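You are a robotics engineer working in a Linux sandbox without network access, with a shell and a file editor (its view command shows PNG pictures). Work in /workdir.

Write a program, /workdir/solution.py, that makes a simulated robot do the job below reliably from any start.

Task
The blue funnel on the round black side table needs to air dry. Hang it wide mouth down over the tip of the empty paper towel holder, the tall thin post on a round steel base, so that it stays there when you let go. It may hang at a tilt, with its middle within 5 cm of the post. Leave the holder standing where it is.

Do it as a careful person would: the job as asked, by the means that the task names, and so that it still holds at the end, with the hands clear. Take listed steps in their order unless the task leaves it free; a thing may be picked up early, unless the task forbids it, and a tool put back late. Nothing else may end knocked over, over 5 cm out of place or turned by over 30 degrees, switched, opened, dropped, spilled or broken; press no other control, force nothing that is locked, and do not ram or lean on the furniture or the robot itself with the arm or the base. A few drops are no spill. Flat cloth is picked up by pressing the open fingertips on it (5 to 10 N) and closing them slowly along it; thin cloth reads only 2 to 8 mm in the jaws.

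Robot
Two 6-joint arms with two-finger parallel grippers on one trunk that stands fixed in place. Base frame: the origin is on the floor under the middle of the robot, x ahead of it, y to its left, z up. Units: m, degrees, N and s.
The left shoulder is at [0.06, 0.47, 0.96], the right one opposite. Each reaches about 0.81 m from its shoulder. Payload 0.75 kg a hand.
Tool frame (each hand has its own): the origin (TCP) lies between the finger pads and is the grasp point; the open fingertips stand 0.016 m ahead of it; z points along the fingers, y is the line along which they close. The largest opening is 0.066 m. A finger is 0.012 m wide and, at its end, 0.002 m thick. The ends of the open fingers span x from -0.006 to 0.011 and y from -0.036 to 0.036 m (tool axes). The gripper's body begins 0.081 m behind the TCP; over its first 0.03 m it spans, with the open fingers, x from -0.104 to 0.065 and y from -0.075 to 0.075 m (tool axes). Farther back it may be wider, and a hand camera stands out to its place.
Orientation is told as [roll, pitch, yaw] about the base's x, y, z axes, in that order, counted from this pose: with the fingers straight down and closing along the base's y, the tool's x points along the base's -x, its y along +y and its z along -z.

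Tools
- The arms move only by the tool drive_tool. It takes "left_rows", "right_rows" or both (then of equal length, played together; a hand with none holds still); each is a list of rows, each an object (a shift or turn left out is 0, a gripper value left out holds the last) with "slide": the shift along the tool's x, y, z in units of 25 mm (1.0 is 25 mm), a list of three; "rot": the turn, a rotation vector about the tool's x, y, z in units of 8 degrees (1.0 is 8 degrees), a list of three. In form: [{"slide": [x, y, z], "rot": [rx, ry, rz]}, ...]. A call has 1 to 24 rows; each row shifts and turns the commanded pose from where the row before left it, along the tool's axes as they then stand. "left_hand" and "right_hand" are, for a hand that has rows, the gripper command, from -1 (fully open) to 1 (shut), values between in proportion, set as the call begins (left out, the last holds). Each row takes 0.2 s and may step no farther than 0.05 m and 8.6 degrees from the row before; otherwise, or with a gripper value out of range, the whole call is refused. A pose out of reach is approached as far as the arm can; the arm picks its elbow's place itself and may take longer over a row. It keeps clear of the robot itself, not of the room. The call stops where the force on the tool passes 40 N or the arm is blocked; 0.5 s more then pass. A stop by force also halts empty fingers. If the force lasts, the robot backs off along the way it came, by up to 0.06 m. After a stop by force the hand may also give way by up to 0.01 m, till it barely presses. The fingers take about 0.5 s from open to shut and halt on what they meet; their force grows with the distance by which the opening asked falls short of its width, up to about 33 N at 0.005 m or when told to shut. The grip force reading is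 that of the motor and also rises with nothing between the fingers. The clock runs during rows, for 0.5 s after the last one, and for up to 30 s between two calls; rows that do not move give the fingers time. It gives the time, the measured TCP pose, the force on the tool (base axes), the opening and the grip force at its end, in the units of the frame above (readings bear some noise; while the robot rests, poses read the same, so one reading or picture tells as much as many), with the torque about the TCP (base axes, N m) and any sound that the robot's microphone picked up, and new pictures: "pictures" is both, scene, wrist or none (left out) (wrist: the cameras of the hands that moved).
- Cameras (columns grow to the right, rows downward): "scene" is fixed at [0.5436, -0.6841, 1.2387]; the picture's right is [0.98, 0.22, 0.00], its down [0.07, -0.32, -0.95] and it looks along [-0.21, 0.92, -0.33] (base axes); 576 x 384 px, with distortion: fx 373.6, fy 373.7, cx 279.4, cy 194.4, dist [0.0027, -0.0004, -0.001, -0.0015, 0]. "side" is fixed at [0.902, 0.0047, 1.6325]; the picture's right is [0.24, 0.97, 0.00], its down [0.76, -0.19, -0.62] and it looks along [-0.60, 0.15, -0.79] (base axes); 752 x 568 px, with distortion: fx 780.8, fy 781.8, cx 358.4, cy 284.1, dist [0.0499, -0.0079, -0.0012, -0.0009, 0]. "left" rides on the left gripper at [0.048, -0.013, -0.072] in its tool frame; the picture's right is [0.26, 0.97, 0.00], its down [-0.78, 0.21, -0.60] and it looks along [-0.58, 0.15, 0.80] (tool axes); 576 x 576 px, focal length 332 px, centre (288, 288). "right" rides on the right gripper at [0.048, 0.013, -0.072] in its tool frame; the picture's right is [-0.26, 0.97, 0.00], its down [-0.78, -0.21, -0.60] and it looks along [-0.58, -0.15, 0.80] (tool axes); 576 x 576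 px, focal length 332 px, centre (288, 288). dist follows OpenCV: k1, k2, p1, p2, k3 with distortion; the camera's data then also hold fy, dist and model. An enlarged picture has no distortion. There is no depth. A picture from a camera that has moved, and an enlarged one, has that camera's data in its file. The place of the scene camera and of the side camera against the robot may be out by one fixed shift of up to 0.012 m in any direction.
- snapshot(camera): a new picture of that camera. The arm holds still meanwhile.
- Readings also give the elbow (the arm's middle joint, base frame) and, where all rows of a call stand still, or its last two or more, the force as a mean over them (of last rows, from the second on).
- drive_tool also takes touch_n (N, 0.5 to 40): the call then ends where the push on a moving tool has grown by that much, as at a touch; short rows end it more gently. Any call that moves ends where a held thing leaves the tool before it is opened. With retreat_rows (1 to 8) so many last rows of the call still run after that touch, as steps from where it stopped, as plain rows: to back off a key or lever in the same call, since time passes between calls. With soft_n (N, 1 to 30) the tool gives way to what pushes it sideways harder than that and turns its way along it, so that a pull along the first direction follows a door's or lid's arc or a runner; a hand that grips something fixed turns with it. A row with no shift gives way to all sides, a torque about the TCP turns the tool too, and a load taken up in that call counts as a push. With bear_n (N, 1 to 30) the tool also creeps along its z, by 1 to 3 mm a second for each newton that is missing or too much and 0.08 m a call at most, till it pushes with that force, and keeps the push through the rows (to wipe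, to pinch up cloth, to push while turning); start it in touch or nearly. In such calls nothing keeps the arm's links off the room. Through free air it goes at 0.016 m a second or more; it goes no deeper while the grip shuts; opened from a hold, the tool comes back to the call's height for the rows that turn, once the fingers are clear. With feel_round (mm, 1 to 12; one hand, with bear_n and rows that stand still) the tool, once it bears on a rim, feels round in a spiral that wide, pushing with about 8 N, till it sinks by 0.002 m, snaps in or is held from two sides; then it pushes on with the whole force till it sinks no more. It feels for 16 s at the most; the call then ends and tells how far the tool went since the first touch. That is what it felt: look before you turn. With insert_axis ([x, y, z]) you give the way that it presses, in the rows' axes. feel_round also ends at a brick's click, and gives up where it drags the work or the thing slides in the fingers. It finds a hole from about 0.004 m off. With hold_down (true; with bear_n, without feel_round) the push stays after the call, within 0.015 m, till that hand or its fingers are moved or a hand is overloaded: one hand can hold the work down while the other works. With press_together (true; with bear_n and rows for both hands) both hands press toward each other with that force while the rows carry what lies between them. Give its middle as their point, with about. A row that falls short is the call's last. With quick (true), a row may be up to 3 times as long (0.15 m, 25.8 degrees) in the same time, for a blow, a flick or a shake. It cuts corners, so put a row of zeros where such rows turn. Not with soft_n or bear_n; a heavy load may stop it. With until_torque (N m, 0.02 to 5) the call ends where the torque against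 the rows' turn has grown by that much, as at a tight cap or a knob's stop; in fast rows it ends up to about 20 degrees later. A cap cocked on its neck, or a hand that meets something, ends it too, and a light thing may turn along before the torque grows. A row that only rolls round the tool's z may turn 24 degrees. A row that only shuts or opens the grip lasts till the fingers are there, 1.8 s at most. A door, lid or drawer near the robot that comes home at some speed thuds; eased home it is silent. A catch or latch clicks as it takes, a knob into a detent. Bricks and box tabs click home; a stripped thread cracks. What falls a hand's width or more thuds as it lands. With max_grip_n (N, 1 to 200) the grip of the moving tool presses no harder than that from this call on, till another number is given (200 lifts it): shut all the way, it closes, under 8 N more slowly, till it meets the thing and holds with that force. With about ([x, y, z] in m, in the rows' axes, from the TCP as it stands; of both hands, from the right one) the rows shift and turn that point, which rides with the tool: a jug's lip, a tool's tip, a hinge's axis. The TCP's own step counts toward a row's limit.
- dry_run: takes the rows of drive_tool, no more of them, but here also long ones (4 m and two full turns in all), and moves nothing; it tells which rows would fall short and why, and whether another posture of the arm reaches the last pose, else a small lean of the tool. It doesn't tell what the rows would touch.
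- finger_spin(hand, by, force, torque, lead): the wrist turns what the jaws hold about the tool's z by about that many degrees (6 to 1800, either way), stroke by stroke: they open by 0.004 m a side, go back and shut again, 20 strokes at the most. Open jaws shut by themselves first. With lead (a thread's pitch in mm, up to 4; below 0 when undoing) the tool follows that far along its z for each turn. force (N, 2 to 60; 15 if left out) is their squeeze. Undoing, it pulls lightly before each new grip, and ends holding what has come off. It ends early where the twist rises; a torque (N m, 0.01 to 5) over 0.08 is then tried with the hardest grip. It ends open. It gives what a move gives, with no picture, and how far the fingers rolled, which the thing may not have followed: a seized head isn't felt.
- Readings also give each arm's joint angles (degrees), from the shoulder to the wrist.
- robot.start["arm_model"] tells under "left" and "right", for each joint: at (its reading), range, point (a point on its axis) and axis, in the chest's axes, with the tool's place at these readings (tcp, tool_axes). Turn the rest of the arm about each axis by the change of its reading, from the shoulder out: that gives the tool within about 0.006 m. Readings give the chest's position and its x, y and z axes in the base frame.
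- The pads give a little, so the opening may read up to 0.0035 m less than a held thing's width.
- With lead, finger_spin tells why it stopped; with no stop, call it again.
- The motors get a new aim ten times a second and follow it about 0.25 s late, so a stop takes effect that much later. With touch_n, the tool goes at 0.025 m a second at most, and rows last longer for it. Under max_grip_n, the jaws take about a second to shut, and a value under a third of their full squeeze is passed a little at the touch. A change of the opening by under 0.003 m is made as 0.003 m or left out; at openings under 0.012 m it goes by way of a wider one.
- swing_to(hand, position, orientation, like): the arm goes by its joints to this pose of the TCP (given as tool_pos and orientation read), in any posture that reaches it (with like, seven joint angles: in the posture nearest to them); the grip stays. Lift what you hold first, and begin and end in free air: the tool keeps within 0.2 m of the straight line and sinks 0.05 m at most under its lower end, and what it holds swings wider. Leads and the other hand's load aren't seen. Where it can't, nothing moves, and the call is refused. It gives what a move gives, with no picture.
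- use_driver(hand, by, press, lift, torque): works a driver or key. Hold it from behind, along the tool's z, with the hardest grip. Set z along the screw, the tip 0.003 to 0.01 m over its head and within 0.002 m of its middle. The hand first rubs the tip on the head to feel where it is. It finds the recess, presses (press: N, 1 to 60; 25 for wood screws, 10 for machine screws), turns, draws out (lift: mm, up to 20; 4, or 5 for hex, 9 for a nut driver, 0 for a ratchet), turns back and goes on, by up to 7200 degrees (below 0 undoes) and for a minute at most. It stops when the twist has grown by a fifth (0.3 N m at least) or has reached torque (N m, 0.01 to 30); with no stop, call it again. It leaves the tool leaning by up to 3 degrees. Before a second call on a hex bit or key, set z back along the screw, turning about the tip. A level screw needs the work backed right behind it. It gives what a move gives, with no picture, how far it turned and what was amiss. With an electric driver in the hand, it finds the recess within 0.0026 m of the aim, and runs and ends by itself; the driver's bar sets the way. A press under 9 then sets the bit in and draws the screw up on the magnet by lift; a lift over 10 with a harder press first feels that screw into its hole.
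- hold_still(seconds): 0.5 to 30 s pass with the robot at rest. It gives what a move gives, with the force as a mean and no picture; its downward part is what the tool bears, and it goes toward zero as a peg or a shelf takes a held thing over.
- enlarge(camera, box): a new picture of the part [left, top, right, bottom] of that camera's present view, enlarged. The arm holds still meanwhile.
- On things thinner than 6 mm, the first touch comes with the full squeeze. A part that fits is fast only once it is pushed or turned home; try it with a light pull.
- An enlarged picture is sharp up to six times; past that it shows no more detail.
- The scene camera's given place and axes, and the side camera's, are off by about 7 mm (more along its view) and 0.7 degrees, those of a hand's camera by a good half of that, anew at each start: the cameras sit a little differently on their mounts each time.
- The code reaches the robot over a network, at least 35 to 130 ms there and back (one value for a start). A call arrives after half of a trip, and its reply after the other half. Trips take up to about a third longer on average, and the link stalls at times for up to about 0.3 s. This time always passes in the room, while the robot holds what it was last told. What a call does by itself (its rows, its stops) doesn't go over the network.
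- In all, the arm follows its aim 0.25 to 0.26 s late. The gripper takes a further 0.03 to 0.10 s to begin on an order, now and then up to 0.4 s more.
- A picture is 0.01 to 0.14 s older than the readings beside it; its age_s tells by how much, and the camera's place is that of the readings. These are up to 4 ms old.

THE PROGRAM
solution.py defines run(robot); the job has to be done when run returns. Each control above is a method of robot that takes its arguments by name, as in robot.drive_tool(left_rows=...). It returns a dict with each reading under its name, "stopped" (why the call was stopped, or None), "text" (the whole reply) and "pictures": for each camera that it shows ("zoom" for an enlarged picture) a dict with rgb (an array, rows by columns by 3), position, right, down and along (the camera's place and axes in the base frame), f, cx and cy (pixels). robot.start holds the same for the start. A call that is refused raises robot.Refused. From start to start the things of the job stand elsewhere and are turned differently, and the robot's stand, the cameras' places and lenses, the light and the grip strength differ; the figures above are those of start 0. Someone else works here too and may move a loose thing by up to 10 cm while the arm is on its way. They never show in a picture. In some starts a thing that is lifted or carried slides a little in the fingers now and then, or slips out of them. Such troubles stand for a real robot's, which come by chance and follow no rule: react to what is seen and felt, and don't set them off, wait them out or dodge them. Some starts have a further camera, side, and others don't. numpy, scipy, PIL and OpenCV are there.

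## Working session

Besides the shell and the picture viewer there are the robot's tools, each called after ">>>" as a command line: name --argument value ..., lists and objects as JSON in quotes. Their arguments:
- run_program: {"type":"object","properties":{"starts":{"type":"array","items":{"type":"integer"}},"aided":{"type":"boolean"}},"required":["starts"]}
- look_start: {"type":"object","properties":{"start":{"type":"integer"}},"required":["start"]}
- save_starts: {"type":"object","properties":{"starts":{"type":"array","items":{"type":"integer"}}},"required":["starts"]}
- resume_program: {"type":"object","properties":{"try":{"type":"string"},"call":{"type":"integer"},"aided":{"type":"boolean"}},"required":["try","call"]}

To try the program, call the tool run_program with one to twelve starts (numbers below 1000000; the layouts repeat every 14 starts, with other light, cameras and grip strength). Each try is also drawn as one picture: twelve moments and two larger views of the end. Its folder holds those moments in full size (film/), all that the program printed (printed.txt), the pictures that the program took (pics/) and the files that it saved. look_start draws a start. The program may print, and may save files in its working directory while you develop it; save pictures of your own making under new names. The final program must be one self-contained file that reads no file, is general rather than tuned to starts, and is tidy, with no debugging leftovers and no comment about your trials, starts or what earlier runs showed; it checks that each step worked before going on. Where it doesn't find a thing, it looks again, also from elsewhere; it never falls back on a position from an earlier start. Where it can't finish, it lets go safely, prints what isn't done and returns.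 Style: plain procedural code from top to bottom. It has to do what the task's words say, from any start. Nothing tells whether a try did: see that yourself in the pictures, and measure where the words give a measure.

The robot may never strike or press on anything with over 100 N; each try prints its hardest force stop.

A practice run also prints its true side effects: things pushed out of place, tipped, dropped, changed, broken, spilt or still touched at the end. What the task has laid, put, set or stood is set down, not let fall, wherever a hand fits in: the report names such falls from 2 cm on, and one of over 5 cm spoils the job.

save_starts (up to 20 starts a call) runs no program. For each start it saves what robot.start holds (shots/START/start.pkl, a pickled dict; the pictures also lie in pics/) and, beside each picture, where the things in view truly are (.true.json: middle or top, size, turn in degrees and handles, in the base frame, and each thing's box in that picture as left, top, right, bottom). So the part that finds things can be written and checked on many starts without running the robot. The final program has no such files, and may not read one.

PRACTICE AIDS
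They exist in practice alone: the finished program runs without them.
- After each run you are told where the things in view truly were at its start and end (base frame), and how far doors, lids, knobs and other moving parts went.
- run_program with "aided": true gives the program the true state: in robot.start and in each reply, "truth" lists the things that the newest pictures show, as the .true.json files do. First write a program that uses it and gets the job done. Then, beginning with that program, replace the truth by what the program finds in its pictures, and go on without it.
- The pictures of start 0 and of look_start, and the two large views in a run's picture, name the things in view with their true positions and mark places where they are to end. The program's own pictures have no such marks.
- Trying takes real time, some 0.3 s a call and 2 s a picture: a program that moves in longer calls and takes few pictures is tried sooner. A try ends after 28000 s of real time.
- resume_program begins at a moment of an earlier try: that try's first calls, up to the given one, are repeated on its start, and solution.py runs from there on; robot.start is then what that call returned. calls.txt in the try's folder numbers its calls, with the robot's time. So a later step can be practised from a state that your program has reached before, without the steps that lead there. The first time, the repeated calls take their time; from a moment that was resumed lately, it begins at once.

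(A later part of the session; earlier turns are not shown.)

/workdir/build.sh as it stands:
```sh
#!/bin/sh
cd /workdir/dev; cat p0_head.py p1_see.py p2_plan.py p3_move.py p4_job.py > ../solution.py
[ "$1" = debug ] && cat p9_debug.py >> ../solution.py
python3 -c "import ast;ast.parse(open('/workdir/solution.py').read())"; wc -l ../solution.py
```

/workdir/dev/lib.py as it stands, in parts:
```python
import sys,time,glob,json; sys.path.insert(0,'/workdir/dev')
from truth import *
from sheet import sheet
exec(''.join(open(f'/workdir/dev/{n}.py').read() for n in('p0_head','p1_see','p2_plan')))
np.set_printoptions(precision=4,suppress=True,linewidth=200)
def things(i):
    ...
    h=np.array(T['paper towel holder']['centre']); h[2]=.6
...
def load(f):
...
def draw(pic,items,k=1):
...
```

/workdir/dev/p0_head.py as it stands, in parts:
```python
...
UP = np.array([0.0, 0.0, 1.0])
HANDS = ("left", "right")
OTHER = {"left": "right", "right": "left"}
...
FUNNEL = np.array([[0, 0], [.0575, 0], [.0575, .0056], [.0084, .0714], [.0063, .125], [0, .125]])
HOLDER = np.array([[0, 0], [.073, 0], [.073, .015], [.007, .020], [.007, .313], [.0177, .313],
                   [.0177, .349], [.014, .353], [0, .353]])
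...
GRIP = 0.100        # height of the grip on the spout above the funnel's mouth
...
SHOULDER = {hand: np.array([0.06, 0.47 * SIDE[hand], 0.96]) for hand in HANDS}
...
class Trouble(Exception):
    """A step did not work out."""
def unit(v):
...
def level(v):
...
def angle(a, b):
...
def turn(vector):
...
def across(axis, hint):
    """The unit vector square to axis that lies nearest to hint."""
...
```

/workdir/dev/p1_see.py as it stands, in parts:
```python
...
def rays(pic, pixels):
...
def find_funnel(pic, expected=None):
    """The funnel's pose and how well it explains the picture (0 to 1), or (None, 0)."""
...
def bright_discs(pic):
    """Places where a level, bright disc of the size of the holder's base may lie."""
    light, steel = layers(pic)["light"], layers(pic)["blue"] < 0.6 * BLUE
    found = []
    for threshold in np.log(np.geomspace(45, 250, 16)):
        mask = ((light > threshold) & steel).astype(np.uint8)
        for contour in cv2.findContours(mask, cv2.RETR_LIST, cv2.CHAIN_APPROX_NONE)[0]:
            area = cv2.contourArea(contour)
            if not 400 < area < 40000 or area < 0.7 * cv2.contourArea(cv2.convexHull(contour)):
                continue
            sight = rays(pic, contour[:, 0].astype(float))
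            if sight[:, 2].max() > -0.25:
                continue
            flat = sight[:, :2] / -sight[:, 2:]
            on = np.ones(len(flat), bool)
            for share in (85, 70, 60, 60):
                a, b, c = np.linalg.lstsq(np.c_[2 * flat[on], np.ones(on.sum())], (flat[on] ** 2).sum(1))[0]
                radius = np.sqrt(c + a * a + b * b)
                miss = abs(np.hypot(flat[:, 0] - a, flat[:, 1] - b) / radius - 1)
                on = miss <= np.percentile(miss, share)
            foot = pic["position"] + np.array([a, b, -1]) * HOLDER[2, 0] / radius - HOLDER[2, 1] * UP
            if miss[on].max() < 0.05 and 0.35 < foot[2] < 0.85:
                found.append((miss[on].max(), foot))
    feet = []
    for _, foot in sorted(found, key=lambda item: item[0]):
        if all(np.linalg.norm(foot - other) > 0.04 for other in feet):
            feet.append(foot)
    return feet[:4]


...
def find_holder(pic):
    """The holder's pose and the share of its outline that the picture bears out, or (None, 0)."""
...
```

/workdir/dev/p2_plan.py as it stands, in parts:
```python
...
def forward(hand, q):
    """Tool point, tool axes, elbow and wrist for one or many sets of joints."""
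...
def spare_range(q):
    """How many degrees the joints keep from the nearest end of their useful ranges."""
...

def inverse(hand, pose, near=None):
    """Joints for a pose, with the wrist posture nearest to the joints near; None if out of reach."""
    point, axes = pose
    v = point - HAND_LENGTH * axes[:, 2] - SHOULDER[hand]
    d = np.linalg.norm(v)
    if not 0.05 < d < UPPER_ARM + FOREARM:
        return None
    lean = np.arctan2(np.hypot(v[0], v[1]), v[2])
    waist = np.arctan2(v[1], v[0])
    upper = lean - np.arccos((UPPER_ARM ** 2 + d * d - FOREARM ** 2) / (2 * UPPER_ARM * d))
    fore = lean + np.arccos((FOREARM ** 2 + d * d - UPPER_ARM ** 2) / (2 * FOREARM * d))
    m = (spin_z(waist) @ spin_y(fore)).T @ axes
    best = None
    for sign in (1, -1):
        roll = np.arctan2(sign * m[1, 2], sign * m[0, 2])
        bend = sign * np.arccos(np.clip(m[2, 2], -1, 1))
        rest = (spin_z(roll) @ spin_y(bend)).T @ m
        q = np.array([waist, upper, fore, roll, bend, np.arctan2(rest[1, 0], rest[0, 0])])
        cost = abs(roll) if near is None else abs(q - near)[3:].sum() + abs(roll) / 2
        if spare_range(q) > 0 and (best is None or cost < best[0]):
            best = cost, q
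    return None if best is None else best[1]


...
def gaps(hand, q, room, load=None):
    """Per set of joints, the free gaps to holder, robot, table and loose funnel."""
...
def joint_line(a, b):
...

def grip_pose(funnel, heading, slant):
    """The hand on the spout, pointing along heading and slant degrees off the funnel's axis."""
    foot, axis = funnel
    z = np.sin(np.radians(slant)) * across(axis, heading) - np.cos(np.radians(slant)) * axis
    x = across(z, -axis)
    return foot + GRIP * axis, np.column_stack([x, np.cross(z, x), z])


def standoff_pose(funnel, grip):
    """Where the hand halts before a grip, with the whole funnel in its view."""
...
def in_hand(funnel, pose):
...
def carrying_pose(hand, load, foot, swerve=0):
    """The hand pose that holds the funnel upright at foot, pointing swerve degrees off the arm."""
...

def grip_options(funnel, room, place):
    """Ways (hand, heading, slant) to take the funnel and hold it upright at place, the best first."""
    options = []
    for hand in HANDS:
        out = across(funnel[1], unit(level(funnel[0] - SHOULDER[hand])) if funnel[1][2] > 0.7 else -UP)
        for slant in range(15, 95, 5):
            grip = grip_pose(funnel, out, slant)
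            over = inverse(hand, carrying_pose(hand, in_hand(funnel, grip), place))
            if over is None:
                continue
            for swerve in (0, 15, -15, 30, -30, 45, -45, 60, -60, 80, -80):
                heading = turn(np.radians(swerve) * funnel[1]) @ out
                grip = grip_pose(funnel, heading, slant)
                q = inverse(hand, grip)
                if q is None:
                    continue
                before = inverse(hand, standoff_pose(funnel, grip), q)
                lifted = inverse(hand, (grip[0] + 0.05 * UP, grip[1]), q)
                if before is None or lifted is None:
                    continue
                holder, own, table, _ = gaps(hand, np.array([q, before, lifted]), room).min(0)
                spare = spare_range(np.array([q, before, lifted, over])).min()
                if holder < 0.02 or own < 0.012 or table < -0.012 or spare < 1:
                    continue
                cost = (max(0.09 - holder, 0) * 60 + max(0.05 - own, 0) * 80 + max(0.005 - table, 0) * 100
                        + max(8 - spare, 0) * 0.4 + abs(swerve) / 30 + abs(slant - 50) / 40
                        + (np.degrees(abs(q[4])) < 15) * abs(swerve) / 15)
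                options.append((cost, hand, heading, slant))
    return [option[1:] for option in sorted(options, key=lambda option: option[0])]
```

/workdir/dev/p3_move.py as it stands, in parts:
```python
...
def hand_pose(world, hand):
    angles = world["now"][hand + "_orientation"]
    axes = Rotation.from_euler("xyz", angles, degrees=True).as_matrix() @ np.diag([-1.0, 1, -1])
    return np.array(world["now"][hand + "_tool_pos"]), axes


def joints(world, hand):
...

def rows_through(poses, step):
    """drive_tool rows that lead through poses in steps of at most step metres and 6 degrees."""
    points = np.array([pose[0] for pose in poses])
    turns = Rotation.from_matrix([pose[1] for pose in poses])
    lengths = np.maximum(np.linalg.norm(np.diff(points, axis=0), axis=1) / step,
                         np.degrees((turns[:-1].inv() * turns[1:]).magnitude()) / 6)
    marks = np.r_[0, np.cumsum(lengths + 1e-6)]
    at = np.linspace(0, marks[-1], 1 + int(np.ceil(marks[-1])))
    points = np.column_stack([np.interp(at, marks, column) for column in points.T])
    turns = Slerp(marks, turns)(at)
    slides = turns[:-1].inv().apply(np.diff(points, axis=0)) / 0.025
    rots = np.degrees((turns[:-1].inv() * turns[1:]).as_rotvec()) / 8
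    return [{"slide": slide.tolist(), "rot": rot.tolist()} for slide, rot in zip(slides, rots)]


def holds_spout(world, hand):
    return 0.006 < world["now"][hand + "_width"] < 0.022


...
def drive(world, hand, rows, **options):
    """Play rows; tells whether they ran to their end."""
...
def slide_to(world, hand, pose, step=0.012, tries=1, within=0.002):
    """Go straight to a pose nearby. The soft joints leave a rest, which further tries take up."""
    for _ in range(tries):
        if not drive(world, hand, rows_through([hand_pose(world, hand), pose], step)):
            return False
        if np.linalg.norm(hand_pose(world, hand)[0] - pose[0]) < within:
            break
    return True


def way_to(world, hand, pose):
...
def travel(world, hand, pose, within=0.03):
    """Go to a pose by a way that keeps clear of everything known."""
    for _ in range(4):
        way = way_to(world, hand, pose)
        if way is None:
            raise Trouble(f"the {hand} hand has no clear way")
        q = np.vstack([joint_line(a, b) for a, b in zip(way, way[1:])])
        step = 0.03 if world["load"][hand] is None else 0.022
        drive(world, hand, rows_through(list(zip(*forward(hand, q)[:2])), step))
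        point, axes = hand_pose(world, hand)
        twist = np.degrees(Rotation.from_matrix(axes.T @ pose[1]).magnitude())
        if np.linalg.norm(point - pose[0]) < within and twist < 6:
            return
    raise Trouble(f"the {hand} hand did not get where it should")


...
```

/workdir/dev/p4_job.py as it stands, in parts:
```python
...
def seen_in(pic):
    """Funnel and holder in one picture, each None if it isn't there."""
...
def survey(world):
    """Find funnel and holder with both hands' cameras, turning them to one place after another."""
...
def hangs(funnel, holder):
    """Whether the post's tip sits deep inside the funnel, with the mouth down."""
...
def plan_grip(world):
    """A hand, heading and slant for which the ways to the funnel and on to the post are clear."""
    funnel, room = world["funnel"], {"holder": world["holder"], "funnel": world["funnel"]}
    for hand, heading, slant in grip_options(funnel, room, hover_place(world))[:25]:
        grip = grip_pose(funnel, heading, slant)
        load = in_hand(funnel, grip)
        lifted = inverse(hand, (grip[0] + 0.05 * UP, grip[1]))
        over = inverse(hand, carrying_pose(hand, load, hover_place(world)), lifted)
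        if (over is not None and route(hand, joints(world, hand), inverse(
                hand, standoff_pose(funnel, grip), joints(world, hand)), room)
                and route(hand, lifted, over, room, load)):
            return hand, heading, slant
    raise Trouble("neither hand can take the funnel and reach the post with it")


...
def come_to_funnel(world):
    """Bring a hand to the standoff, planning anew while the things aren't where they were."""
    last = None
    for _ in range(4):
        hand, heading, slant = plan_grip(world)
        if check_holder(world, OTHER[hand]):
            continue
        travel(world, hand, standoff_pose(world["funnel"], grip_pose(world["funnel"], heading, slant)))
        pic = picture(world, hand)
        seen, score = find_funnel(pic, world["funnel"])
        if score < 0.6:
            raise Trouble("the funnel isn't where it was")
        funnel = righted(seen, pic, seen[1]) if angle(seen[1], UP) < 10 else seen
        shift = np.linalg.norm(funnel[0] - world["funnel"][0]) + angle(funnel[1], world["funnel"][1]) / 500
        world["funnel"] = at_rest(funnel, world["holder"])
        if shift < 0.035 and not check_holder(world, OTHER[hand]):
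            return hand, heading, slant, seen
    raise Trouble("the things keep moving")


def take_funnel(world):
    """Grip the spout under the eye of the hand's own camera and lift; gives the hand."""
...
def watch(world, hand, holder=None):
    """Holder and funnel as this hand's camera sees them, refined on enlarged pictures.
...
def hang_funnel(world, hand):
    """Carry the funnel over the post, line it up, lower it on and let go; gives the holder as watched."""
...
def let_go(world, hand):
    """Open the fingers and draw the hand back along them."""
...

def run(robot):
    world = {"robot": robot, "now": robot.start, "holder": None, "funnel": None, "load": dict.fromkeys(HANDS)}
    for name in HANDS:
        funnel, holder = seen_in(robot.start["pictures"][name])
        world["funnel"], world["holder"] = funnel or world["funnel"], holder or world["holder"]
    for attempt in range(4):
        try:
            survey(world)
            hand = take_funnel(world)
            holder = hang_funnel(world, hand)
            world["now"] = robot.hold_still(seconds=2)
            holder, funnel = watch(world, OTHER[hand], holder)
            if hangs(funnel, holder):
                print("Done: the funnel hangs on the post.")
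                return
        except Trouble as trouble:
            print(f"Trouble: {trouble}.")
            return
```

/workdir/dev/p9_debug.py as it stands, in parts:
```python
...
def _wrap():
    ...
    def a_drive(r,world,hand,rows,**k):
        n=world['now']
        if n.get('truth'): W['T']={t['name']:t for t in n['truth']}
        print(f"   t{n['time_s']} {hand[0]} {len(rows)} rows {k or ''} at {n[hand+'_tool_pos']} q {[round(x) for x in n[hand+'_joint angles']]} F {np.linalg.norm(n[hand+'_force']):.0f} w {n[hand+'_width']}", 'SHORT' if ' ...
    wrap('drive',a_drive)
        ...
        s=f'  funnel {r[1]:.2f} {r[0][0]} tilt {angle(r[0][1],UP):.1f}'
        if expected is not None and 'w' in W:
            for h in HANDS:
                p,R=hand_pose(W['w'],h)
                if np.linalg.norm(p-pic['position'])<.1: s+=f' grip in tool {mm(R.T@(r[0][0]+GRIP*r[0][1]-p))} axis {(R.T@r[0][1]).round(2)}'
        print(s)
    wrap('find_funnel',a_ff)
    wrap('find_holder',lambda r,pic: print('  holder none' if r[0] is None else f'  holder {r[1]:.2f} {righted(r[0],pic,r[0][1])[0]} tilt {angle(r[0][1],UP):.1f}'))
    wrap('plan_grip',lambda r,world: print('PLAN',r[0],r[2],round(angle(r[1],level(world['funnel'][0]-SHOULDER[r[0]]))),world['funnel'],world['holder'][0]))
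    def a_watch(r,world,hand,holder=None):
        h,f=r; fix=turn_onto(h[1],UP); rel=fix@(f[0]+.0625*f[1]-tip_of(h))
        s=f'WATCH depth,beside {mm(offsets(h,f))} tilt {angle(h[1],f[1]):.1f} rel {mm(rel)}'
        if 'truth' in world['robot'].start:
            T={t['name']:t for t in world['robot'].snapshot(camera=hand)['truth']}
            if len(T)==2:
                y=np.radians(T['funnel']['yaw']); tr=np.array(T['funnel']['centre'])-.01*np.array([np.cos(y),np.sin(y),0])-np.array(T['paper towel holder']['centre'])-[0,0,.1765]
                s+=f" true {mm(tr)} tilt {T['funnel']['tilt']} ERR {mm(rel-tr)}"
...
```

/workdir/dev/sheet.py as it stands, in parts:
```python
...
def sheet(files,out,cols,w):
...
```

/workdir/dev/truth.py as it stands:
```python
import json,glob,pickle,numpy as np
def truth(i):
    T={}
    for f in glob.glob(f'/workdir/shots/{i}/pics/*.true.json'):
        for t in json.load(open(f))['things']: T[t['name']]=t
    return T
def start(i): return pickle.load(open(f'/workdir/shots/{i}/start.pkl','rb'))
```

View /workdir/dev/a.jpg

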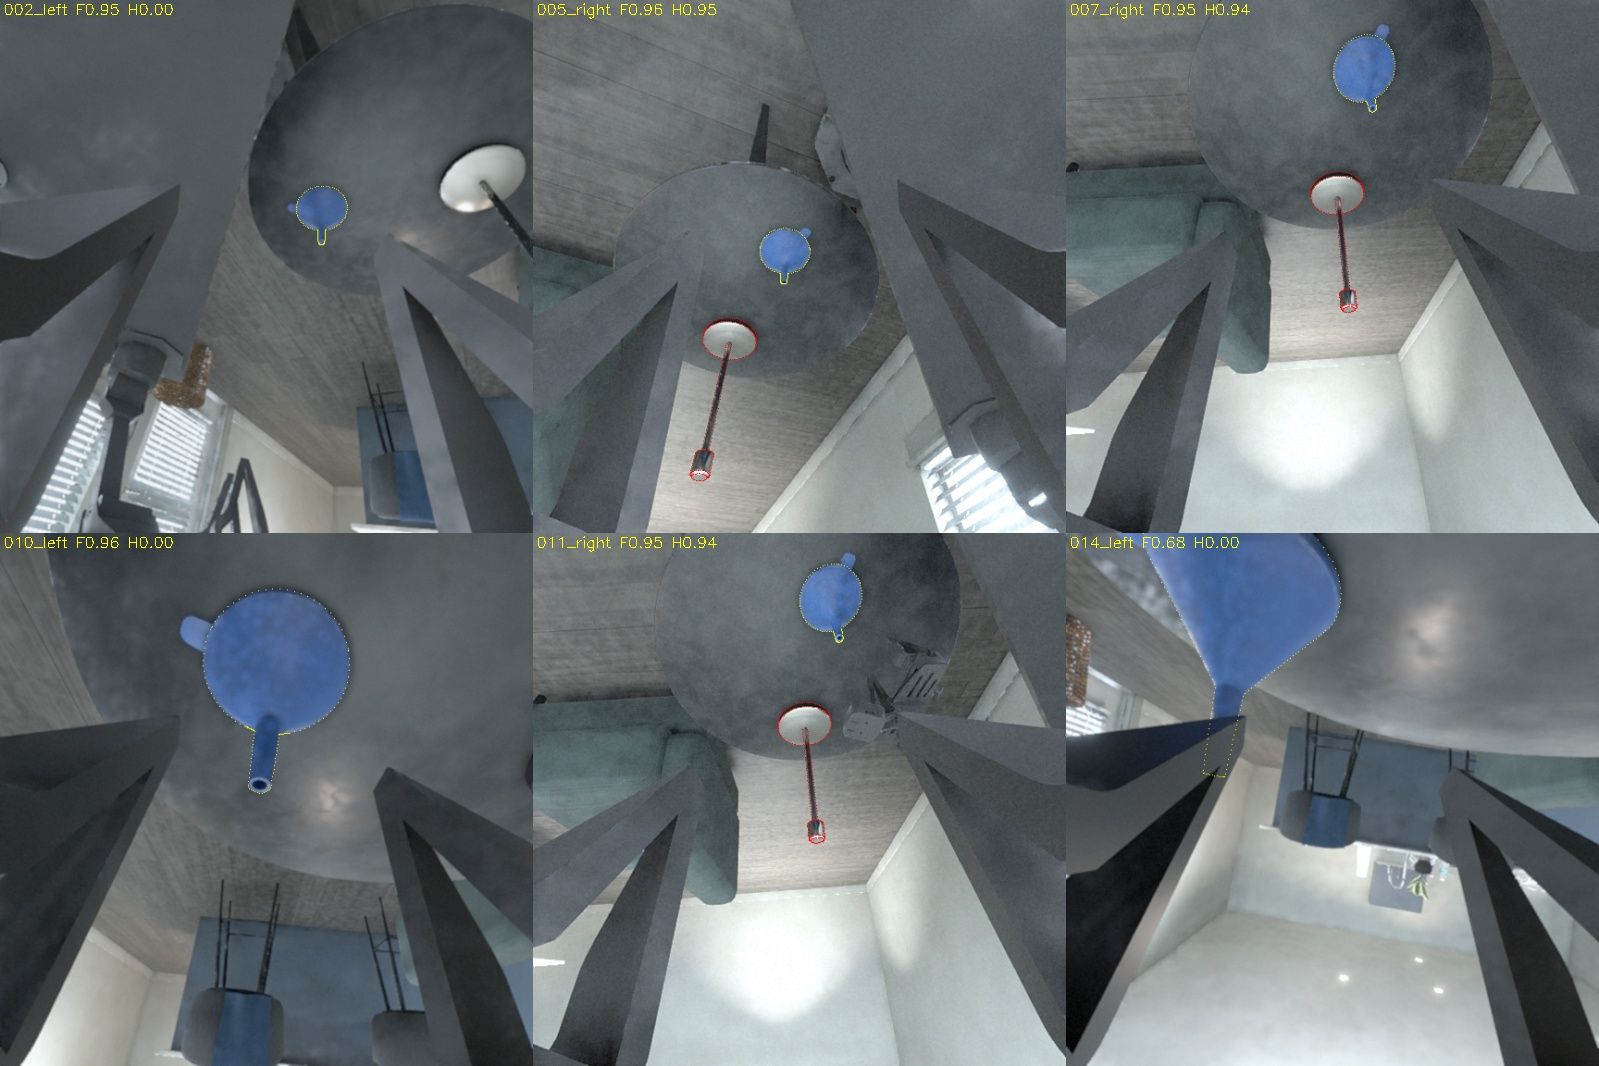

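```bash
cd /workdir/dev; python3 - <<'E'
import re
def sub(f,a,b,n=1):
    s=open(f).read(); assert a in s,(f,a); open(f,'w').write(s.replace(a,b))
sub('p1_see.py','''            sight = rays(pic, contour[:, 0].astype(float))
            if sight[:, 2].max() > -0.25:
                continue
''','''            sight = rays(pic, contour[:, 0].astype(float))
            within = (0.7 * contour[:, 0] + 0.3 * contour[:, 0].mean(0)).astype(int)
            if sight[:, 2].max() > -0.25 or mask[within[:, 1], within[:, 0]].mean() < 0.7:
                continue
''')
sub('p2_plan.py','''def grip_pose(funnel, heading, slant):
    """The hand on the spout, pointing along heading and slant degrees off the funnel's axis."""
    foot, axis = funnel
    z = np.sin(np.radians(slant)) * across(axis, heading) - np.cos(np.radians(slant)) * axis
    x''','''def grip_pose(funnel, z):
    """The hand on the spout, with the fingers pointing along z and the camera on the mouth's side."""
    foot, axis = funnel
    x''')
s=open('p2_plan.py').read(); s=s[:s.index('def grip_options')]+'''def grip_options(funnel, room, place):
    """Ways (hand, fingers' direction) to take the funnel and hold it upright at place, the best first."""
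    options = []
    for hand in HANDS:
        out = across(funnel[1], unit(level(funnel[0] - SHOULDER[hand])) if funnel[1][2] > 0.7 else -UP)
        for slant in range(15, 95, 5):
            ahead = np.sin(np.radians(slant)) * out - np.cos(np.radians(slant)) * funnel[1]
            over = inverse(hand, carrying_pose(hand, in_hand(funnel, grip_pose(funnel, ahead)), place))
            if over is None:
                continue
            for swerve in (0, 15, -15, 30, -30, 45, -45, 60, -60, 80, -80):
                grip = grip_pose(funnel, turn(np.radians(swerve) * funnel[1]) @ ahead)
                q = inverse(hand, grip)
                if q is None:
                    continue
                before = inverse(hand, standoff_pose(funnel, grip), q)
                lifted = inverse(hand, (grip[0] + 0.05 * UP, grip[1]), q)
                if before is None or lifted is None:
                    continue
                holder, own, table, _ = gaps(hand, np.array([q, before, lifted]), room).min(0)
                spare = spare_range(np.array([q, before, lifted, over])).min()
                if holder < 0.02 or own < 0.012 or table < -0.012 or spare < 1:
                    continue
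                straight_wrist = np.maximum(18 - np.degrees(abs(np.array([q[4], over[4]]))), 0).sum()
                cost = (max(0.09 - holder, 0) * 60 + max(0.05 - own, 0) * 80 + max(0.005 - table, 0) * 100
                        + max(12 - spare, 0) * 0.25 + abs(swerve) / 30 + abs(slant - 50) / 40 + straight_wrist / 15)
                options.append((cost, hand, grip[1][:, 2]))
    return [option[1:] for option in sorted(options, key=lambda option: option[0])]

'''; open('p2_plan.py','w').write(s)
s=open('p3_move.py').read()
a=s.index('def rows_through'); b=s.index('def holds_spout')
s=s[:a]+'''def rows_along(hand, way, step):
    """drive_tool rows that lead through sets of joints, in steps of at most step metres."""
    q = np.vstack([way[0]] + [joint_line(a, b)[1:] for a, b in zip(way, way[1:])])
    points, axes = forward(hand, q)[:2]
    turns = Rotation.from_matrix(axes)
    lengths = np.max([np.linalg.norm(np.diff(points, axis=0), axis=1) / step,
                      np.degrees((turns[:-1].inv() * turns[1:]).magnitude()) / 6,
                      np.degrees(abs(np.diff(q, axis=0))).max(1) / 8], 0)
    marks = np.r_[0, np.cumsum(lengths + 1e-6)]
    at = np.linspace(0, marks[-1], 1 + int(np.ceil(marks[-1])))
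    points, axes = forward(hand, np.column_stack([np.interp(at, marks, joint) for joint in q.T]))[:2]
    turns = Rotation.from_matrix(axes)
    slides = turns[:-1].inv().apply(np.diff(points, axis=0)) / 0.025
    rots = np.degrees((turns[:-1].inv() * turns[1:]).as_rotvec()) / 8
    return [{"slide": slide.tolist(), "rot": rot.tolist()} for slide, rot in zip(slides, rots)]


'''+s[b:]
s=s.replace('''    """Go straight to a pose nearby. The soft joints leave a rest, which further tries take up."""
    for _ in range(tries):
        if not drive(world, hand, rows_through([hand_pose(world, hand), pose], step)):
            return False
''','''    """Go to a pose nearby. The soft joints leave a rest, which further tries take up."""
    for _ in range(tries):
        start = joints(world, hand)
        goal = inverse(hand, pose, start, -2)
        if goal is None or not drive(world, hand, rows_along(hand, [start, goal], step)):
            return False
''')
s=s.replace('''        q = np.vstack([joint_line(a, b) for a, b in zip(way, way[1:])])
        step = 0.03 if world["load"][hand] is None else 0.022
        drive(world, hand, rows_through(list(zip(*forward(hand, q)[:2])), step))
''','''        drive(world, hand, rows_along(hand, way, 0.03 if world["load"][hand] is None else 0.022))
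''')
s=s.replace('''    angles = world["now"][hand + "_orientation"]
    axes = Rotation.from_euler("xyz", angles, degrees=True).as_matrix() @ np.diag([-1.0, 1, -1])
    return np.array(world["now"][hand + "_tool_pos"]), axes
''','''    return forward(hand, joints(world, hand))[:2]
''')
open('p3_move.py','w').write(s)
sub('p0_head.py',', Slerp','')
sub('p2_plan.py','def inverse(hand, pose, near=None):','def inverse(hand, pose, near=None, spare=0):')
sub('p2_plan.py','if spare_range(q) > 0 and','if spare_range(q) > spare and')
s=open('p4_job.py').read()
s=s.replace('heading, slant','z').replace('A hand, heading and slant for','A hand and a direction of its fingers for').replace('    last = None\n','')
s=s.replace('''    world["load"][hand] = in_hand(seen, grip_pose(seen, z))
    point, axes = hand_pose(world, hand)
''','''    point, axes = hand_pose(world, hand)
    axis = axes.T @ world["funnel"][1]
    world["load"][hand] = -GRIP * axis, axis
''')
s=s[:s.index('def run(robot)')]+'''def set_down(world, hand, spot):
    """Stand the held funnel on the table at spot and let go."""
    over = [carrying_pose(hand, world["load"][hand], spot + 0.05 * UP, swerve) for swerve in SWERVES]
    over = [pose for pose in over if way_to(world, hand, pose) is not None]
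    if not over:
        raise Trouble("there is no clear way down to the table")
    travel(world, hand, over[0], 0.015)
    let_go(world, hand)


def back_off(world):
    """After trouble: open the empty hands and draw them out of the things' reach."""
    for hand in HANDS:
        if world["load"][hand] is not None:
            set_down(world, hand, world["funnel"][0])
        elif world["now"][hand + "_width"] < 0.06 or hand_pose(world, hand)[0][2] < world["holder"][0][2] + 0.17:
            let_go(world, hand)


def run(robot):
    world = {"robot": robot, "now": robot.start, "holder": None, "funnel": None, "load": dict.fromkeys(HANDS)}
    for name in HANDS:
        funnel, holder = seen_in(robot.start["pictures"][name])
        world["funnel"], world["holder"] = funnel or world["funnel"], holder or world["holder"]
    for attempt in range(4):
        try:
            survey(world)
            hand = take_funnel(world)
            holder = hang_funnel(world, hand)
            world["now"] = robot.hold_still(seconds=2)
            holder, funnel = watch(world, OTHER[hand], holder)
            if hangs(funnel, holder):
                print("Done: the funnel hangs on the post.")
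                return
        except Trouble as trouble:
            print(f"Trouble: {trouble}.")
            if any(world["load"].values()):
                return
            back_off(world)
'''
open('p4_job.py','w').write(s)
sub('p9_debug.py',"r[0],r[2],round(angle(r[1],level(world['funnel'][0]-SHOULDER[r[0]])))","r[0],round(angle(r[1],-world['funnel'][1])),round(angle(level(r[1]),level(world['funnel'][0]-SHOULDER[r[0]])))")
sub('p9_debug.py',"'SHORT' if 'short' in n['text'] else ''","[l for l in n['text'].split('\\n') if 'short' in l or 'sound' in l or 'heard' in l] or ''")
E
python3 t_see.py | grep " H:" | sed 's/F: .* H:/H:/; s/  */ /g' | awk '{ if ($6<0.75 || 1) print}' | cut -c1-90 | head -30; ../build.sh debug
```

```text
0 l F 0.87 H 0.84 t 0.0 0.2 H: tilt 2.8 err [-2. 15. -1.] rng -1 -2
4 r F 0.96 H 0.93 t 0.0 0.1 H: tilt 1.3 err [ 13. -24. -2.] rng 6 8
10 r F 0.97 H 0.82 t 0.0 0.1 H: tilt 5.0 err [ 4. 15. 1.] rng 3 5
12 l F 0.00 H 0.82 t 0.0 0.1 H: tilt 4.6 err [ 3. -11. -15.] rng 15 12
14 l F 0.96 H 0.88 t 0.0 0.1 H: tilt 2.7 err [-2. 6. -0.] rng -1 -1
18 r F 0.94 H 0.89 t 0.0 0.1 H: tilt 1.6 err [ 7. -17. -4.] rng 6 6
20 r F 0.94 H 0.54 t 0.0 0.1 H: tilt 8.6 err [-38. -65. -48.] rng 23 -4
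22 l F 0.93 H 0.89 t 0.0 0.1 H: tilt 4.3 err [-14. -19. -3.] rng -4 -7
24 r F 0.95 H 0.78 t 0.0 0.1 H: tilt 4.8 err [ 1. 12. 3.] rng -1 1
28 l F 0.92 H 0.92 t 0.0 0.1 H: tilt 2.5 err [ 4. 10. -4.] rng 7 7
32 r F 0.95 H 0.79 t 0.0 0.2 H: tilt 1.3 err [ 8. -23. -9.] rng 9 8
34 r F 0.96 H 0.82 t 0.0 0.1 H: tilt 2.1 err [ 3. 9. -9.] rng 11 12
36 r F 0.96 H 0.38 t 0.0 0.1 H: tilt 8.7 err [ 88. -28. 45.] rng 17 50
977 ../solution.py
```

>>> run_program --starts '[0]' --aided true

```text
start 0: the program ran to its end; ended at 74 s after 73 calls; force stops 0; side effects: none; picture: runs/007_start0/film.png
truly, at the start (base frame, m): funnel middle [0.357, -0.023, 0.662], turned -159.0 degrees; paper towel holder middle [0.625, 0.167, 0.776], turned -107.0 degrees
truly, at the end (base frame, m): funnel middle [0.618, 0.159, 0.956], turned -128.0 degrees; paper towel holder middle [0.625, 0.167, 0.776], turned -107.0 degrees
1] q [27, 27, 0, 52, 2, 50, 0] F 28 w 0.0152 
   t49.4 l 1 rows  at [0.6327, 0.171, 1.1175] q [27, 29, 0, 51, 1, 50, 0] F 18 w 0.0152 
   t52.3 r 12 rows  at [0.4383, -0.0013, 1.01] q [52, 32, 0, 58, -2, 62, 4] F 20 w 0.066 
  funnel 0.82 [0.643  0.1688 1.0106] tilt 1.9
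  holder 0.87 [0.6278 0.1553 0.5904] tilt 3.8
WATCH depth,beside [-58.4  14.4] tilt 3.0 rel [ 14.4  11.9 120.3] true [  9.4   6.7 115.5] tilt 2 ERR [5.  5.2 4.8]
   t54.0 l 3 rows  at [0.6262, 0.1598, 1.0785] q [29, 29, 0, 58, -1, 45, 2] F 28 w 0.0152 
   t55.2 l 3 rows  at [0.6199, 0.1635, 1.1009] q [29, 26, 0, 59, -1, 44, 2] F 28 w 0.0151 
  funnel 0.81 [0.6271 0.1615 0.9923] tilt 2.2
  holder 0.90 [0.6311 0.1576 0.603 ] tilt 3.5
WATCH depth,beside [-33.    3.4] tilt 1.8 rel [-3.1  2.4 95.5] true [-4.7  0.8 95.5] tilt 2 ERR [ 1.6  1.6 -0. ]
   t57.5 l 6 rows  at [0.6213, 0.1623, 1.0666] q [29, 26, 0, 66, -2, 37, 2] F 20 w 0.0151 
   t58.4 l 2 rows  at [0.621, 0.1625, 1.0643] q [29, 26, 0, 67, -1, 36, 2] F 2 w 0.0151 
   t59.4 l 1 rows  at [0.6214, 0.1636, 1.0635] q [29, 26, 0, 67, -2, 36, 2] F 19 w 0.0151 
  funnel 0.81 [0.629  0.1627 0.9553] tilt 1.5
WATCH depth,beside [4.8 0.5] tilt 2.1 rel [-0.5  2.6 57.7] true [-1.7  1.8 57.5] tilt 2 ERR [1.2 0.8 0.2]
   t61.2 l 5 rows  at [0.6235, 0.1627, 1.0362] q [29, 27, 0, 70, -2, 32, 2] F 7 w 0.0151 
   t62.0 l 1 rows  at [0.6238, 0.1642, 1.029] q [29, 27, 0, 72, -2, 31, 4] F 9 w 0.0151 
   t62.8 l 1 rows  at [0.6223, 0.1622, 1.0265] q [29, 27, 0, 72, -2, 30, 4] F 10 w 0.0151 
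  funnel 0.83 [0.6278 0.1641 0.9173] tilt 1.8
WATCH depth,beside [41.9  0.9] tilt 2.2 rel [ 0.3  1.7 20.6] true [-0.8  0.9 21.5] tilt 2 ERR [ 1.1  0.8 -0.9]
   t64.0 l 2 rows  at [0.6215, 0.1608, 1.0167] q [29, 27, 0, 74, -3, 28, 4] F 8 w 0.0151 
   t64.8 l 1 rows  at [0.6217, 0.1602, 1.0116] q [29, 28, 0, 74, -3, 28, 4] F 7 w 0.0151 
  funnel 0.82 [0.6264 0.1627 0.9025] tilt 2.0
WATCH depth,beside [56.8  0.4] tilt 2.1 rel [-0.  -0.2  5.7] true [-0.8 -1.1  6.5] tilt 2 ERR [ 0.8  0.9 -0.8]
   t66.7 l 3 rows {'left_hand': 0.4} at [0.6216, 0.16, 1.0114] q [29, 28, 0, 74, -3, 28, 4] F 1 w 0.0201 
   t68.0 l 3 rows {'left_hand': -1} at [0.6219, 0.1606, 1.0114] q [29, 28, 0, 74, -3, 28, 4] F 2 w 0.066 
   t70.8 l 11 rows  at [0.5585, 0.1936, 1.0975] q [29, 12, 0, 81, -2, 38, 3] F 19 w 0.066 
  funnel 0.96 [0.6292 0.1674 0.8989] tilt 3.7
WATCH depth,beside [60.   0.8] tilt 1.3 rel [0.5 0.6 2.5] true [-0.8 -0.1  3.5] tilt 2 ERR [ 1.3  0.7 -1. ]
Done: the funnel hangs on the post.
```

```bash
cd /workdir; sed -n 8,62p runs/007_start0/printed.txt | cut -c1-150
```

```text
   t5.2 r 11 rows  at [0.2645, -0.2497, 1.1764] q [42, -23, 0, 94, 8, 85, -15] F 14 w 0.066 
  funnel 0.97 [0.3524 0.0024 0.6174] tilt 3.2
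  holder 0.93 [0.6303 0.1555 0.5974] tilt 3.3
PLAN left 50 0 (array([ 0.3655, -0.0298,  0.599 ]), array([0., 0., 1.])) [0.6306 0.1681 0.599 ]
  holder 0.85 [0.6262 0.1518 0.5767] tilt 3.9
   t9.4 l 16 rows  at [0.339, 0.0297, 0.7955] q [58, 36, 0, 91, -1, 36, 0] F 7 w 0.066 
  funnel 0.93 [ 0.3708 -0.019   0.6043] tilt 2.0 grip in tool [-27.1  -2.8 102.8] axis [-0.27 -0.02 -0.96]
  holder 0.86 [0.6259 0.1509 0.5758] tilt 4.0
   t11.9 l 8 rows  at [0.3452, 0.0107, 0.7363] q [58, 44, 0, 109, -1, -23, -1] F 7 w 0.066 
   t12.7 l 1 rows  at [0.3434, 0.0126, 0.735] q [58, 44, 0, 109, -2, -24, -1] F 8 w 0.066 
  funnel 0.71 [ 0.3352 -0.0838  0.6059] tilt 0.0 grip in tool [-30.1 -56.   77.9] axis [-0.76  0.03 -0.64]
Trouble: the funnel isn't where it was.
   t14.6 l 3 rows {'left_hand': 0.4} at [0.3442, 0.0134, 0.7353] q [58, 44, 0, 110, -3, -24, 0] F 4 w 0.0196 
   t16.2 l 3 rows {'left_hand': -1} at [0.344, 0.0138, 0.7348] q [58, 44, 0, 110, -3, -24, 0] F 5 w 0.066 
   t18.9 l 11 rows  at [0.3043, 0.0814, 0.827] q [57, 21, 0, 130, -5, -20, 2] F 16 w 0.066 
   t22.7 l 16 rows  at [0.3179, 0.2699, 1.1555] q [38, -11, 0, 85, -1, 95, 9] F 9 w 0.066 
  funnel 0.93 [ 0.3774 -0.056   0.6067] tilt 2.3
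  holder 0.89 [0.6342 0.1802 0.6007] tilt 2.0
   t23.7 r 1 rows  at [0.2646, -0.2514, 1.1765] q [42, -24, 0, 95, 8, 85, -14] F 7 w 0.066 
  funnel 0.98 [ 0.3328 -0.0589  0.6183] tilt 3.2
  holder 0.92 [0.6292 0.1547 0.5971] tilt 3.3
PLAN left 50 0 (array([ 0.3448, -0.0915,  0.5989]), array([0., 0., 1.])) [0.6317 0.1675 0.5989]
  holder 0.95 [0.63   0.1559 0.5974] tilt 3.3
   t28.1 l 17 rows  at [0.3197, -0.0285, 0.7933] q [63, 43, 0, 77, -1, 44, 1] F 18 w 0.066 
  funnel 0.96 [ 0.3542 -0.0796  0.6049] tilt 2.2 grip in tool [-32.5   2.6 100.6] axis [-0.25 -0.02 -0.97]
  holder 0.90 [0.6283 0.1547 0.5969] tilt 3.3
   t30.7 l 8 rows  at [0.3326, -0.053, 0.7434] q [62, 48, 0, 97, -2, -16, -1] F 8 w 0.066 
   t31.5 l 1 rows  at [0.3323, -0.0453, 0.7374] q [62, 48, 0, 98, -5, -17, 2] F 7 w 0.066 
  funnel 0.98 [ 0.3401 -0.087   0.6025] tilt 0.1 grip in tool [  0.2 -11.8  52.8] axis [-0.77  0.03 -0.64]
   t32.8 l 3 rows  at [0.3337, -0.0658, 0.711] q [63, 54, 0, 91, 0, -15, 0] F 17 w 0.066 
   t33.5 l 1 rows  at [0.3335, -0.0732, 0.7147] q [64, 54, 0, 89, 3, -14, -2] F 18 w 0.066 
  funnel 0.96 [ 0.341  -0.0854  0.604 ] tilt 0.5 grip in tool [-1.9  1.4 17.6] axis [-0.77  0.   -0.64]
   t34.6 l 2 rows  at [0.3387, -0.0873, 0.7057] q [64, 58, 0, 84, 0, -12, 0] F 19 w 0.066 
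  funnel 0.93 [ 0.3408 -0.0837  0.6032] tilt 1.4 grip in tool [1.4 4.4 1. ] axis [-0.78 -0.   -0.63]
   t35.4 l 1 rows  at [0.3415, -0.0858, 0.7032] q [63, 58, 0, 84, -1, -12, 1] F 13 w 0.066 
  funnel 0.94 [ 0.3406 -0.0824  0.6041] tilt 1.9 grip in tool [-1.2  1.6 -1.3] axis [-0.79  0.   -0.62]
   t36.9 l 3 rows {'left_hand': 0.3} at [0.3424, -0.0855, 0.7025] q [63, 58, 0, 84, -1, -12, 1] F 13 w 0.023 
   t38.3 l 3 rows {'left_hand': 1} at [0.3427, -0.086, 0.703] q [63, 58, 0, 84, -1, -12, 1] F 9 w 0.0161 
   t39.8 l 5 rows  at [0.341, -0.0821, 0.7375] q [63, 52, 0, 87, -1, -8, 1] F 20 w 0.0161 
   t48.6 l 38 rows  at [0.6271, 0.1753, 1.131] q [27, 27, 0, 52, 2, 50, 0] F 28 w 0.0152 
   t49.4 l 1 rows  at [0.6327, 0.171, 1.1175] q [27, 29, 0, 51, 1, 50, 0] F 18 w 0.0152 
   t52.3 r 12 rows  at [0.4383, -0.0013, 1.01] q [52, 32, 0, 58, -2, 62, 4] F 20 w 0.066 
  funnel 0.82 [0.643  0.1688 1.0106] tilt 1.9
  holder 0.87 [0.6278 0.1553 0.5904] tilt 3.8
WATCH depth,beside [-58.4  14.4] tilt 3.0 rel [ 14.4  11.9 120.3] true [  9.4   6.7 115.5] tilt 2 ERR [5.  5.2 4.8]
   t54.0 l 3 rows  at [0.6262, 0.1598, 1.0785] q [29, 29, 0, 58, -1, 45, 2] F 28 w 0.0152 
   t55.2 l 3 rows  at [0.6199, 0.1635, 1.1009] q [29, 26, 0, 59, -1, 44, 2] F 28 w 0.0151 
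  funnel 0.81 [0.6271 0.1615 0.9923] tilt 2.2
  holder 0.90 [0.6311 0.1576 0.603 ] tilt 3.5
WATCH depth,beside [-33.    3.4] tilt 1.8 rel [-3.1  2.4 95.5] true [-4.7  0.8 95.5] tilt 2 ERR [ 1.6  1.6 -0. ]
   t57.5 l 6 rows  at [0.6213, 0.1623, 1.0666] q [29, 26, 0, 66, -2, 37, 2] F 20 w 0.0151 
   t58.4 l 2 rows  at [0.621, 0.1625, 1.0643] q [29, 26, 0, 67, -1, 36, 2] F 2 w 0.0151 
   t59.4 l 1 rows  at [0.6214, 0.1636, 1.0635] q [29, 26, 0, 67, -2, 36, 2] F 19 w 0.0151 
  funnel 0.81 [0.629  0.1627 0.9553] tilt 1.5
WATCH depth,beside [4.8 0.5] tilt 2.1 rel [-0.5  2.6 57.7] true [-1.7  1.8 57.5] tilt 2 ERR [1.2 0.8 0.2]
```

```bash
cd /workdir; cat >> dev/p9_debug.py <<'E'
_run=run
def run(robot):
    import io,contextlib,traceback
    b=io.StringIO()
    with contextlib.redirect_stdout(b):
        try: _run(robot)
        except Exception: print('CRASH',traceback.format_exc())
    open('log.txt','w').write(b.getvalue())
    print(' | '.join(l[:110] for l in b.getvalue().split('\n') if l[:1] not in (' ','') and not l.startswith(('WATCH','PLAN'))))
E
./build.sh debug
```

```text
986 ../solution.py
```

>>> run_program --starts '[1,2,3,4,5,6,7,8,9,10,11,12]' --aided true

```text
start 1: the program ran to its end; ended at 55 s after 51 calls; force stops 0; side effects: none; picture: runs/008_start1/film.png
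truly, at the start (base frame, m): funnel middle [0.376, -0.079, 0.662], turned -97.0 degrees; paper towel holder middle [0.539, 0.143, 0.776], turned -71.0 degrees
truly, at the end (base frame, m): funnel middle [0.543, 0.133, 0.956], turned -72.0 degrees; paper towel holder middle [0.539, 0.143, 0.776], turned -72.0 degrees
Done: the funnel hangs on the post.

start 2: the program ran to its end; ended at 49 s after 33 calls; force stops 0; side effects: funnel is still touched; picture: runs/008_start2/film.png
truly, at the start (base frame, m): funnel middle [0.309, 0.195, 0.662], turned -143.0 degrees; paper towel holder middle [0.55, 0.071, 0.776], turned 59.0 degrees
truly, at the end (base frame, m): funnel middle [0.529, 0.068, 1.076], turned -102.0 degrees; paper towel holder middle [0.55, 0.071, 0.776], turned 59.0 degrees
Looking again from elsewhere: the free hand's camera doesn't see the funnel. | Looking again from elsewhere: the free hand's camera doesn't see the funnel. | Looking again from elsewhere: the free hand's camera doesn't see the funnel. | Trouble: the funnel can't be lined up with the post.

start 3: the program ran to its end; ended at 66 s after 66 calls; force stops 0; side effects: none; picture: runs/008_start3/film.png
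truly, at the start (base frame, m): funnel middle [0.263, 0.192, 0.662], turned 33.0 degrees; paper towel holder middle [0.487, 0.152, 0.776], turned -156.0 degrees
truly, at the end (base frame, m): funnel middle [0.483, 0.161, 0.956], turned 109.0 degrees; paper towel holder middle [0.487, 0.152, 0.776], turned -156.0 degrees
Trouble: neither hand can take the funnel and reach the post with it. | Trouble: neither hand can take the funnel and reach the post with it. | Done: the funnel hangs on the post.

start 4: the program ran to its end; ended at 60 s after 63 calls; force stops 0; side effects: none; picture: runs/008_start4/film.png
truly, at the start (base frame, m): funnel middle [0.398, 0.186, 0.662], turned 112.0 degrees; paper towel holder middle [0.565, 0.012, 0.776], turned 38.0 degrees
truly, at the end (base frame, m): funnel middle [0.56, 0.021, 0.956], turned 115.0 degrees; paper towel holder middle [0.565, 0.012, 0.776], turned 38.0 degrees
Done: the funnel hangs on the post.

start 5: the program ran to its end; ended at 60 s after 63 calls; force stops 0; side effects: none; picture: runs/008_start5/film.png
truly, at the start (base frame, m): funnel middle [0.368, 0.067, 0.662], turned 132.0 degrees; paper towel holder middle [0.599, -0.026, 0.776], turned 88.0 degrees
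truly, at the end (base frame, m): funnel middle [0.598, -0.016, 0.956], turned 96.0 degrees; paper towel holder middle [0.599, -0.026, 0.776], turned 88.0 degrees
Done: the funnel hangs on the post.

start 6: the program ran to its end; ended at 60 s after 58 calls; force stops 0; side effects: none; picture: runs/008_start6/film.png
truly, at the start (base frame, m): funnel middle [0.41, -0.19, 0.662], turned 1.0 degrees; paper towel holder middle [0.338, 0.002, 0.776], turned 149.0 degrees
truly, at the end (base frame, m): funnel middle [0.347, 0.005, 0.956], turned 22.0 degrees; paper towel holder middle [0.338, 0.002, 0.776], turned 149.0 degrees
Done: the funnel hangs on the post.

start 7: the program ran to its end; ended at 61 s after 59 calls; force stops 0; side effects: none; picture: runs/008_start7/film.png
truly, at the start (base frame, m): funnel middle [0.311, 0.21, 0.662], turned 93.0 degrees; paper towel holder middle [0.487, -0.056, 0.776], turned -151.0 degrees
truly, at the end (base frame, m): funnel middle [0.481, -0.048, 0.956], turned 131.0 degrees; paper towel holder middle [0.487, -0.056, 0.776], turned -151.0 degrees
Done: the funnel hangs on the post.

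start 8: the program ran to its end; ended at 67 s after 71 calls; force stops 0; side effects: none; picture: runs/008_start8/film.png
truly, at the start (base frame, m): funnel middle [0.364, 0.073, 0.662], turned -148.0 degrees; paper towel holder middle [0.699, 0.1, 0.776], turned -161.0 degrees
truly, at the end (base frame, m): funnel middle [0.698, 0.088, 0.955], turned -91.0 degrees; paper towel holder middle [0.699, 0.1, 0.776], turned -161.0 degrees
Done: the funnel hangs on the post.

start 9: the program ran to its end; ended at 56 s after 43 calls; force stops 0; side effects: funnel is still touched; picture: runs/008_start9/film.png
truly, at the start (base frame, m): funnel middle [0.559, -0.21, 0.662], turned 31.0 degrees; paper towel holder middle [0.546, 0.003, 0.776], turned 8.0 degrees
truly, at the end (base frame, m): funnel middle [0.538, 0.032, 1.044], turned 56.0 degrees; paper towel holder middle [0.546, 0.003, 0.776], turned 8.0 degrees
Trouble: the funnel isn't where it was. | Looking again from elsewhere: the free hand's camera doesn't see the holder. | Looking again from elsewhere: the free hand's camera doesn't see the holder. | Looking again from elsewhere: the free hand's camera doesn't see the holder. | Trouble: the funnel can't be lined up with the post.

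start 10: the program ran to its end; ended at 43 s after 36 calls; force stops 0; side effects: funnel is still touched; picture: runs/008_start10/film.png
truly, at the start (base frame, m): funnel middle [0.437, 0.215, 0.662], turned 180.0 degrees; paper towel holder middle [0.565, -0.006, 0.776], turned -46.0 degrees
truly, at the end (base frame, m): funnel middle [0.588, 0.005, 1.047], turned 168.0 degrees; paper towel holder middle [0.565, -0.006, 0.776], turned -46.0 degrees
Looking again from elsewhere: the free hand's camera doesn't see the funnel. | Looking again from elsewhere: the free hand's camera doesn't see the funnel. | Looking again from elsewhere: the free hand's camera doesn't see the funnel. | Trouble: the funnel can't be lined up with the post.

start 11: the program ran to its end; ended at 47 s after 52 calls; force stops 0; side effects: funnel is still touched; picture: runs/008_start11/film.png
truly, at the start (base frame, m): funnel middle [0.614, -0.152, 0.662], turned 48.0 degrees; paper towel holder middle [0.532, 0.082, 0.776], turned 146.0 degrees
truly, at the end (base frame, m): funnel middle [0.535, 0.093, 0.959], turned 67.0 degrees; paper towel holder middle [0.532, 0.082, 0.776], turned 145.0 degrees
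Trouble: the free hand's camera doesn't see the funnel.

start 12: the program ran to its end; ended at 70 s after 68 calls; force stops 0; side effects: none; picture: runs/008_start12/film.png
truly, at the start (base frame, m): funnel middle [0.618, -0.214, 0.662], turned 168.0 degrees; paper towel holder middle [0.461, 0.1, 0.776], turned -156.0 degrees
truly, at the end (base frame, m): funnel middle [0.451, 0.098, 0.956], turned -168.0 degrees; paper towel holder middle [0.461, 0.1, 0.776], turned -156.0 degrees
Trouble: the funnel isn't where it was. | Done: the funnel hangs on the post.
```

```bash
cd /workdir/dev; cat > last.py <<'E'
from lib import *
import os
ims=[]
for a in sys.argv[1:]:
    d,n=a.split(':'); fs=[f for f in sorted(glob.glob(f'/workdir/runs/{d}/pics/*.png')) if 'scene' not in f and 'side' not in f and 'zoom' not in f][-int(n):]
    for f in fs:
        p=load(f); F,sf=find_funnel(p); H,sh=find_holder(p)
        ims.append((draw(p,[(FUNNEL,F),(HOLDER,H)]),d[-7:]+' '+os.path.basename(f)[:-4]+f' F{sf:.2f} H{sh:.2f}'))
n=len(ims); cols=min(n,3 if n<=6 else 4 if n<=12 else 6)
sheet(ims,'/workdir/dev/a.jpg',cols,min(576,1760//cols))
E
python3 last.py 008_start2:3 008_start9:3 008_start10:3 008_start11:3; ls ../runs/008_start2; grep -h WATCH ../runs/008_*/log.txt | grep -o "ERR.*" | tr -d '[]ERR' | python3 -c "
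import sys,numpy as np
a=np.array([[float(x) for x in l.split()] for l in sys.stdin]); print(len(a),a.mean(0),a.std(0),abs(a).max(0))"; grep -h PLAN ../runs/008_*/log.txt | cut -c1-20 | tr '\n' ';'
```

```text
calls.txt
film
film.png
log.txt
pics
printed.txt
solution.py
58 [-1.21034483  1.04137931  0.35      ] [8.44515143 4.72787167 2.23901533] [38.8 29.8 14.5]
PLAN left 50 0 (arra;PLAN left 60 0 (arra;PLAN right 70 0 (arr;PLAN right 60 0 (arr;PLAN right 60 0 (arr;PLAN left 40 80 (arr;PLAN left 50 30 (arr;PLAN left 40 60 (arr;PLAN left 65 0 (arra;PLAN left 65 15 (arr;PLAN right 65 15 (ar;PLAN right 50 0 (arr;PLAN left 60 45 (arr;PLAN left 60 45 (arr;PLAN left 70 15 (arr;PLAN left 70 30 (arr;PLAN right 60 0 (arr;PLAN right 60 0 (arr;
```

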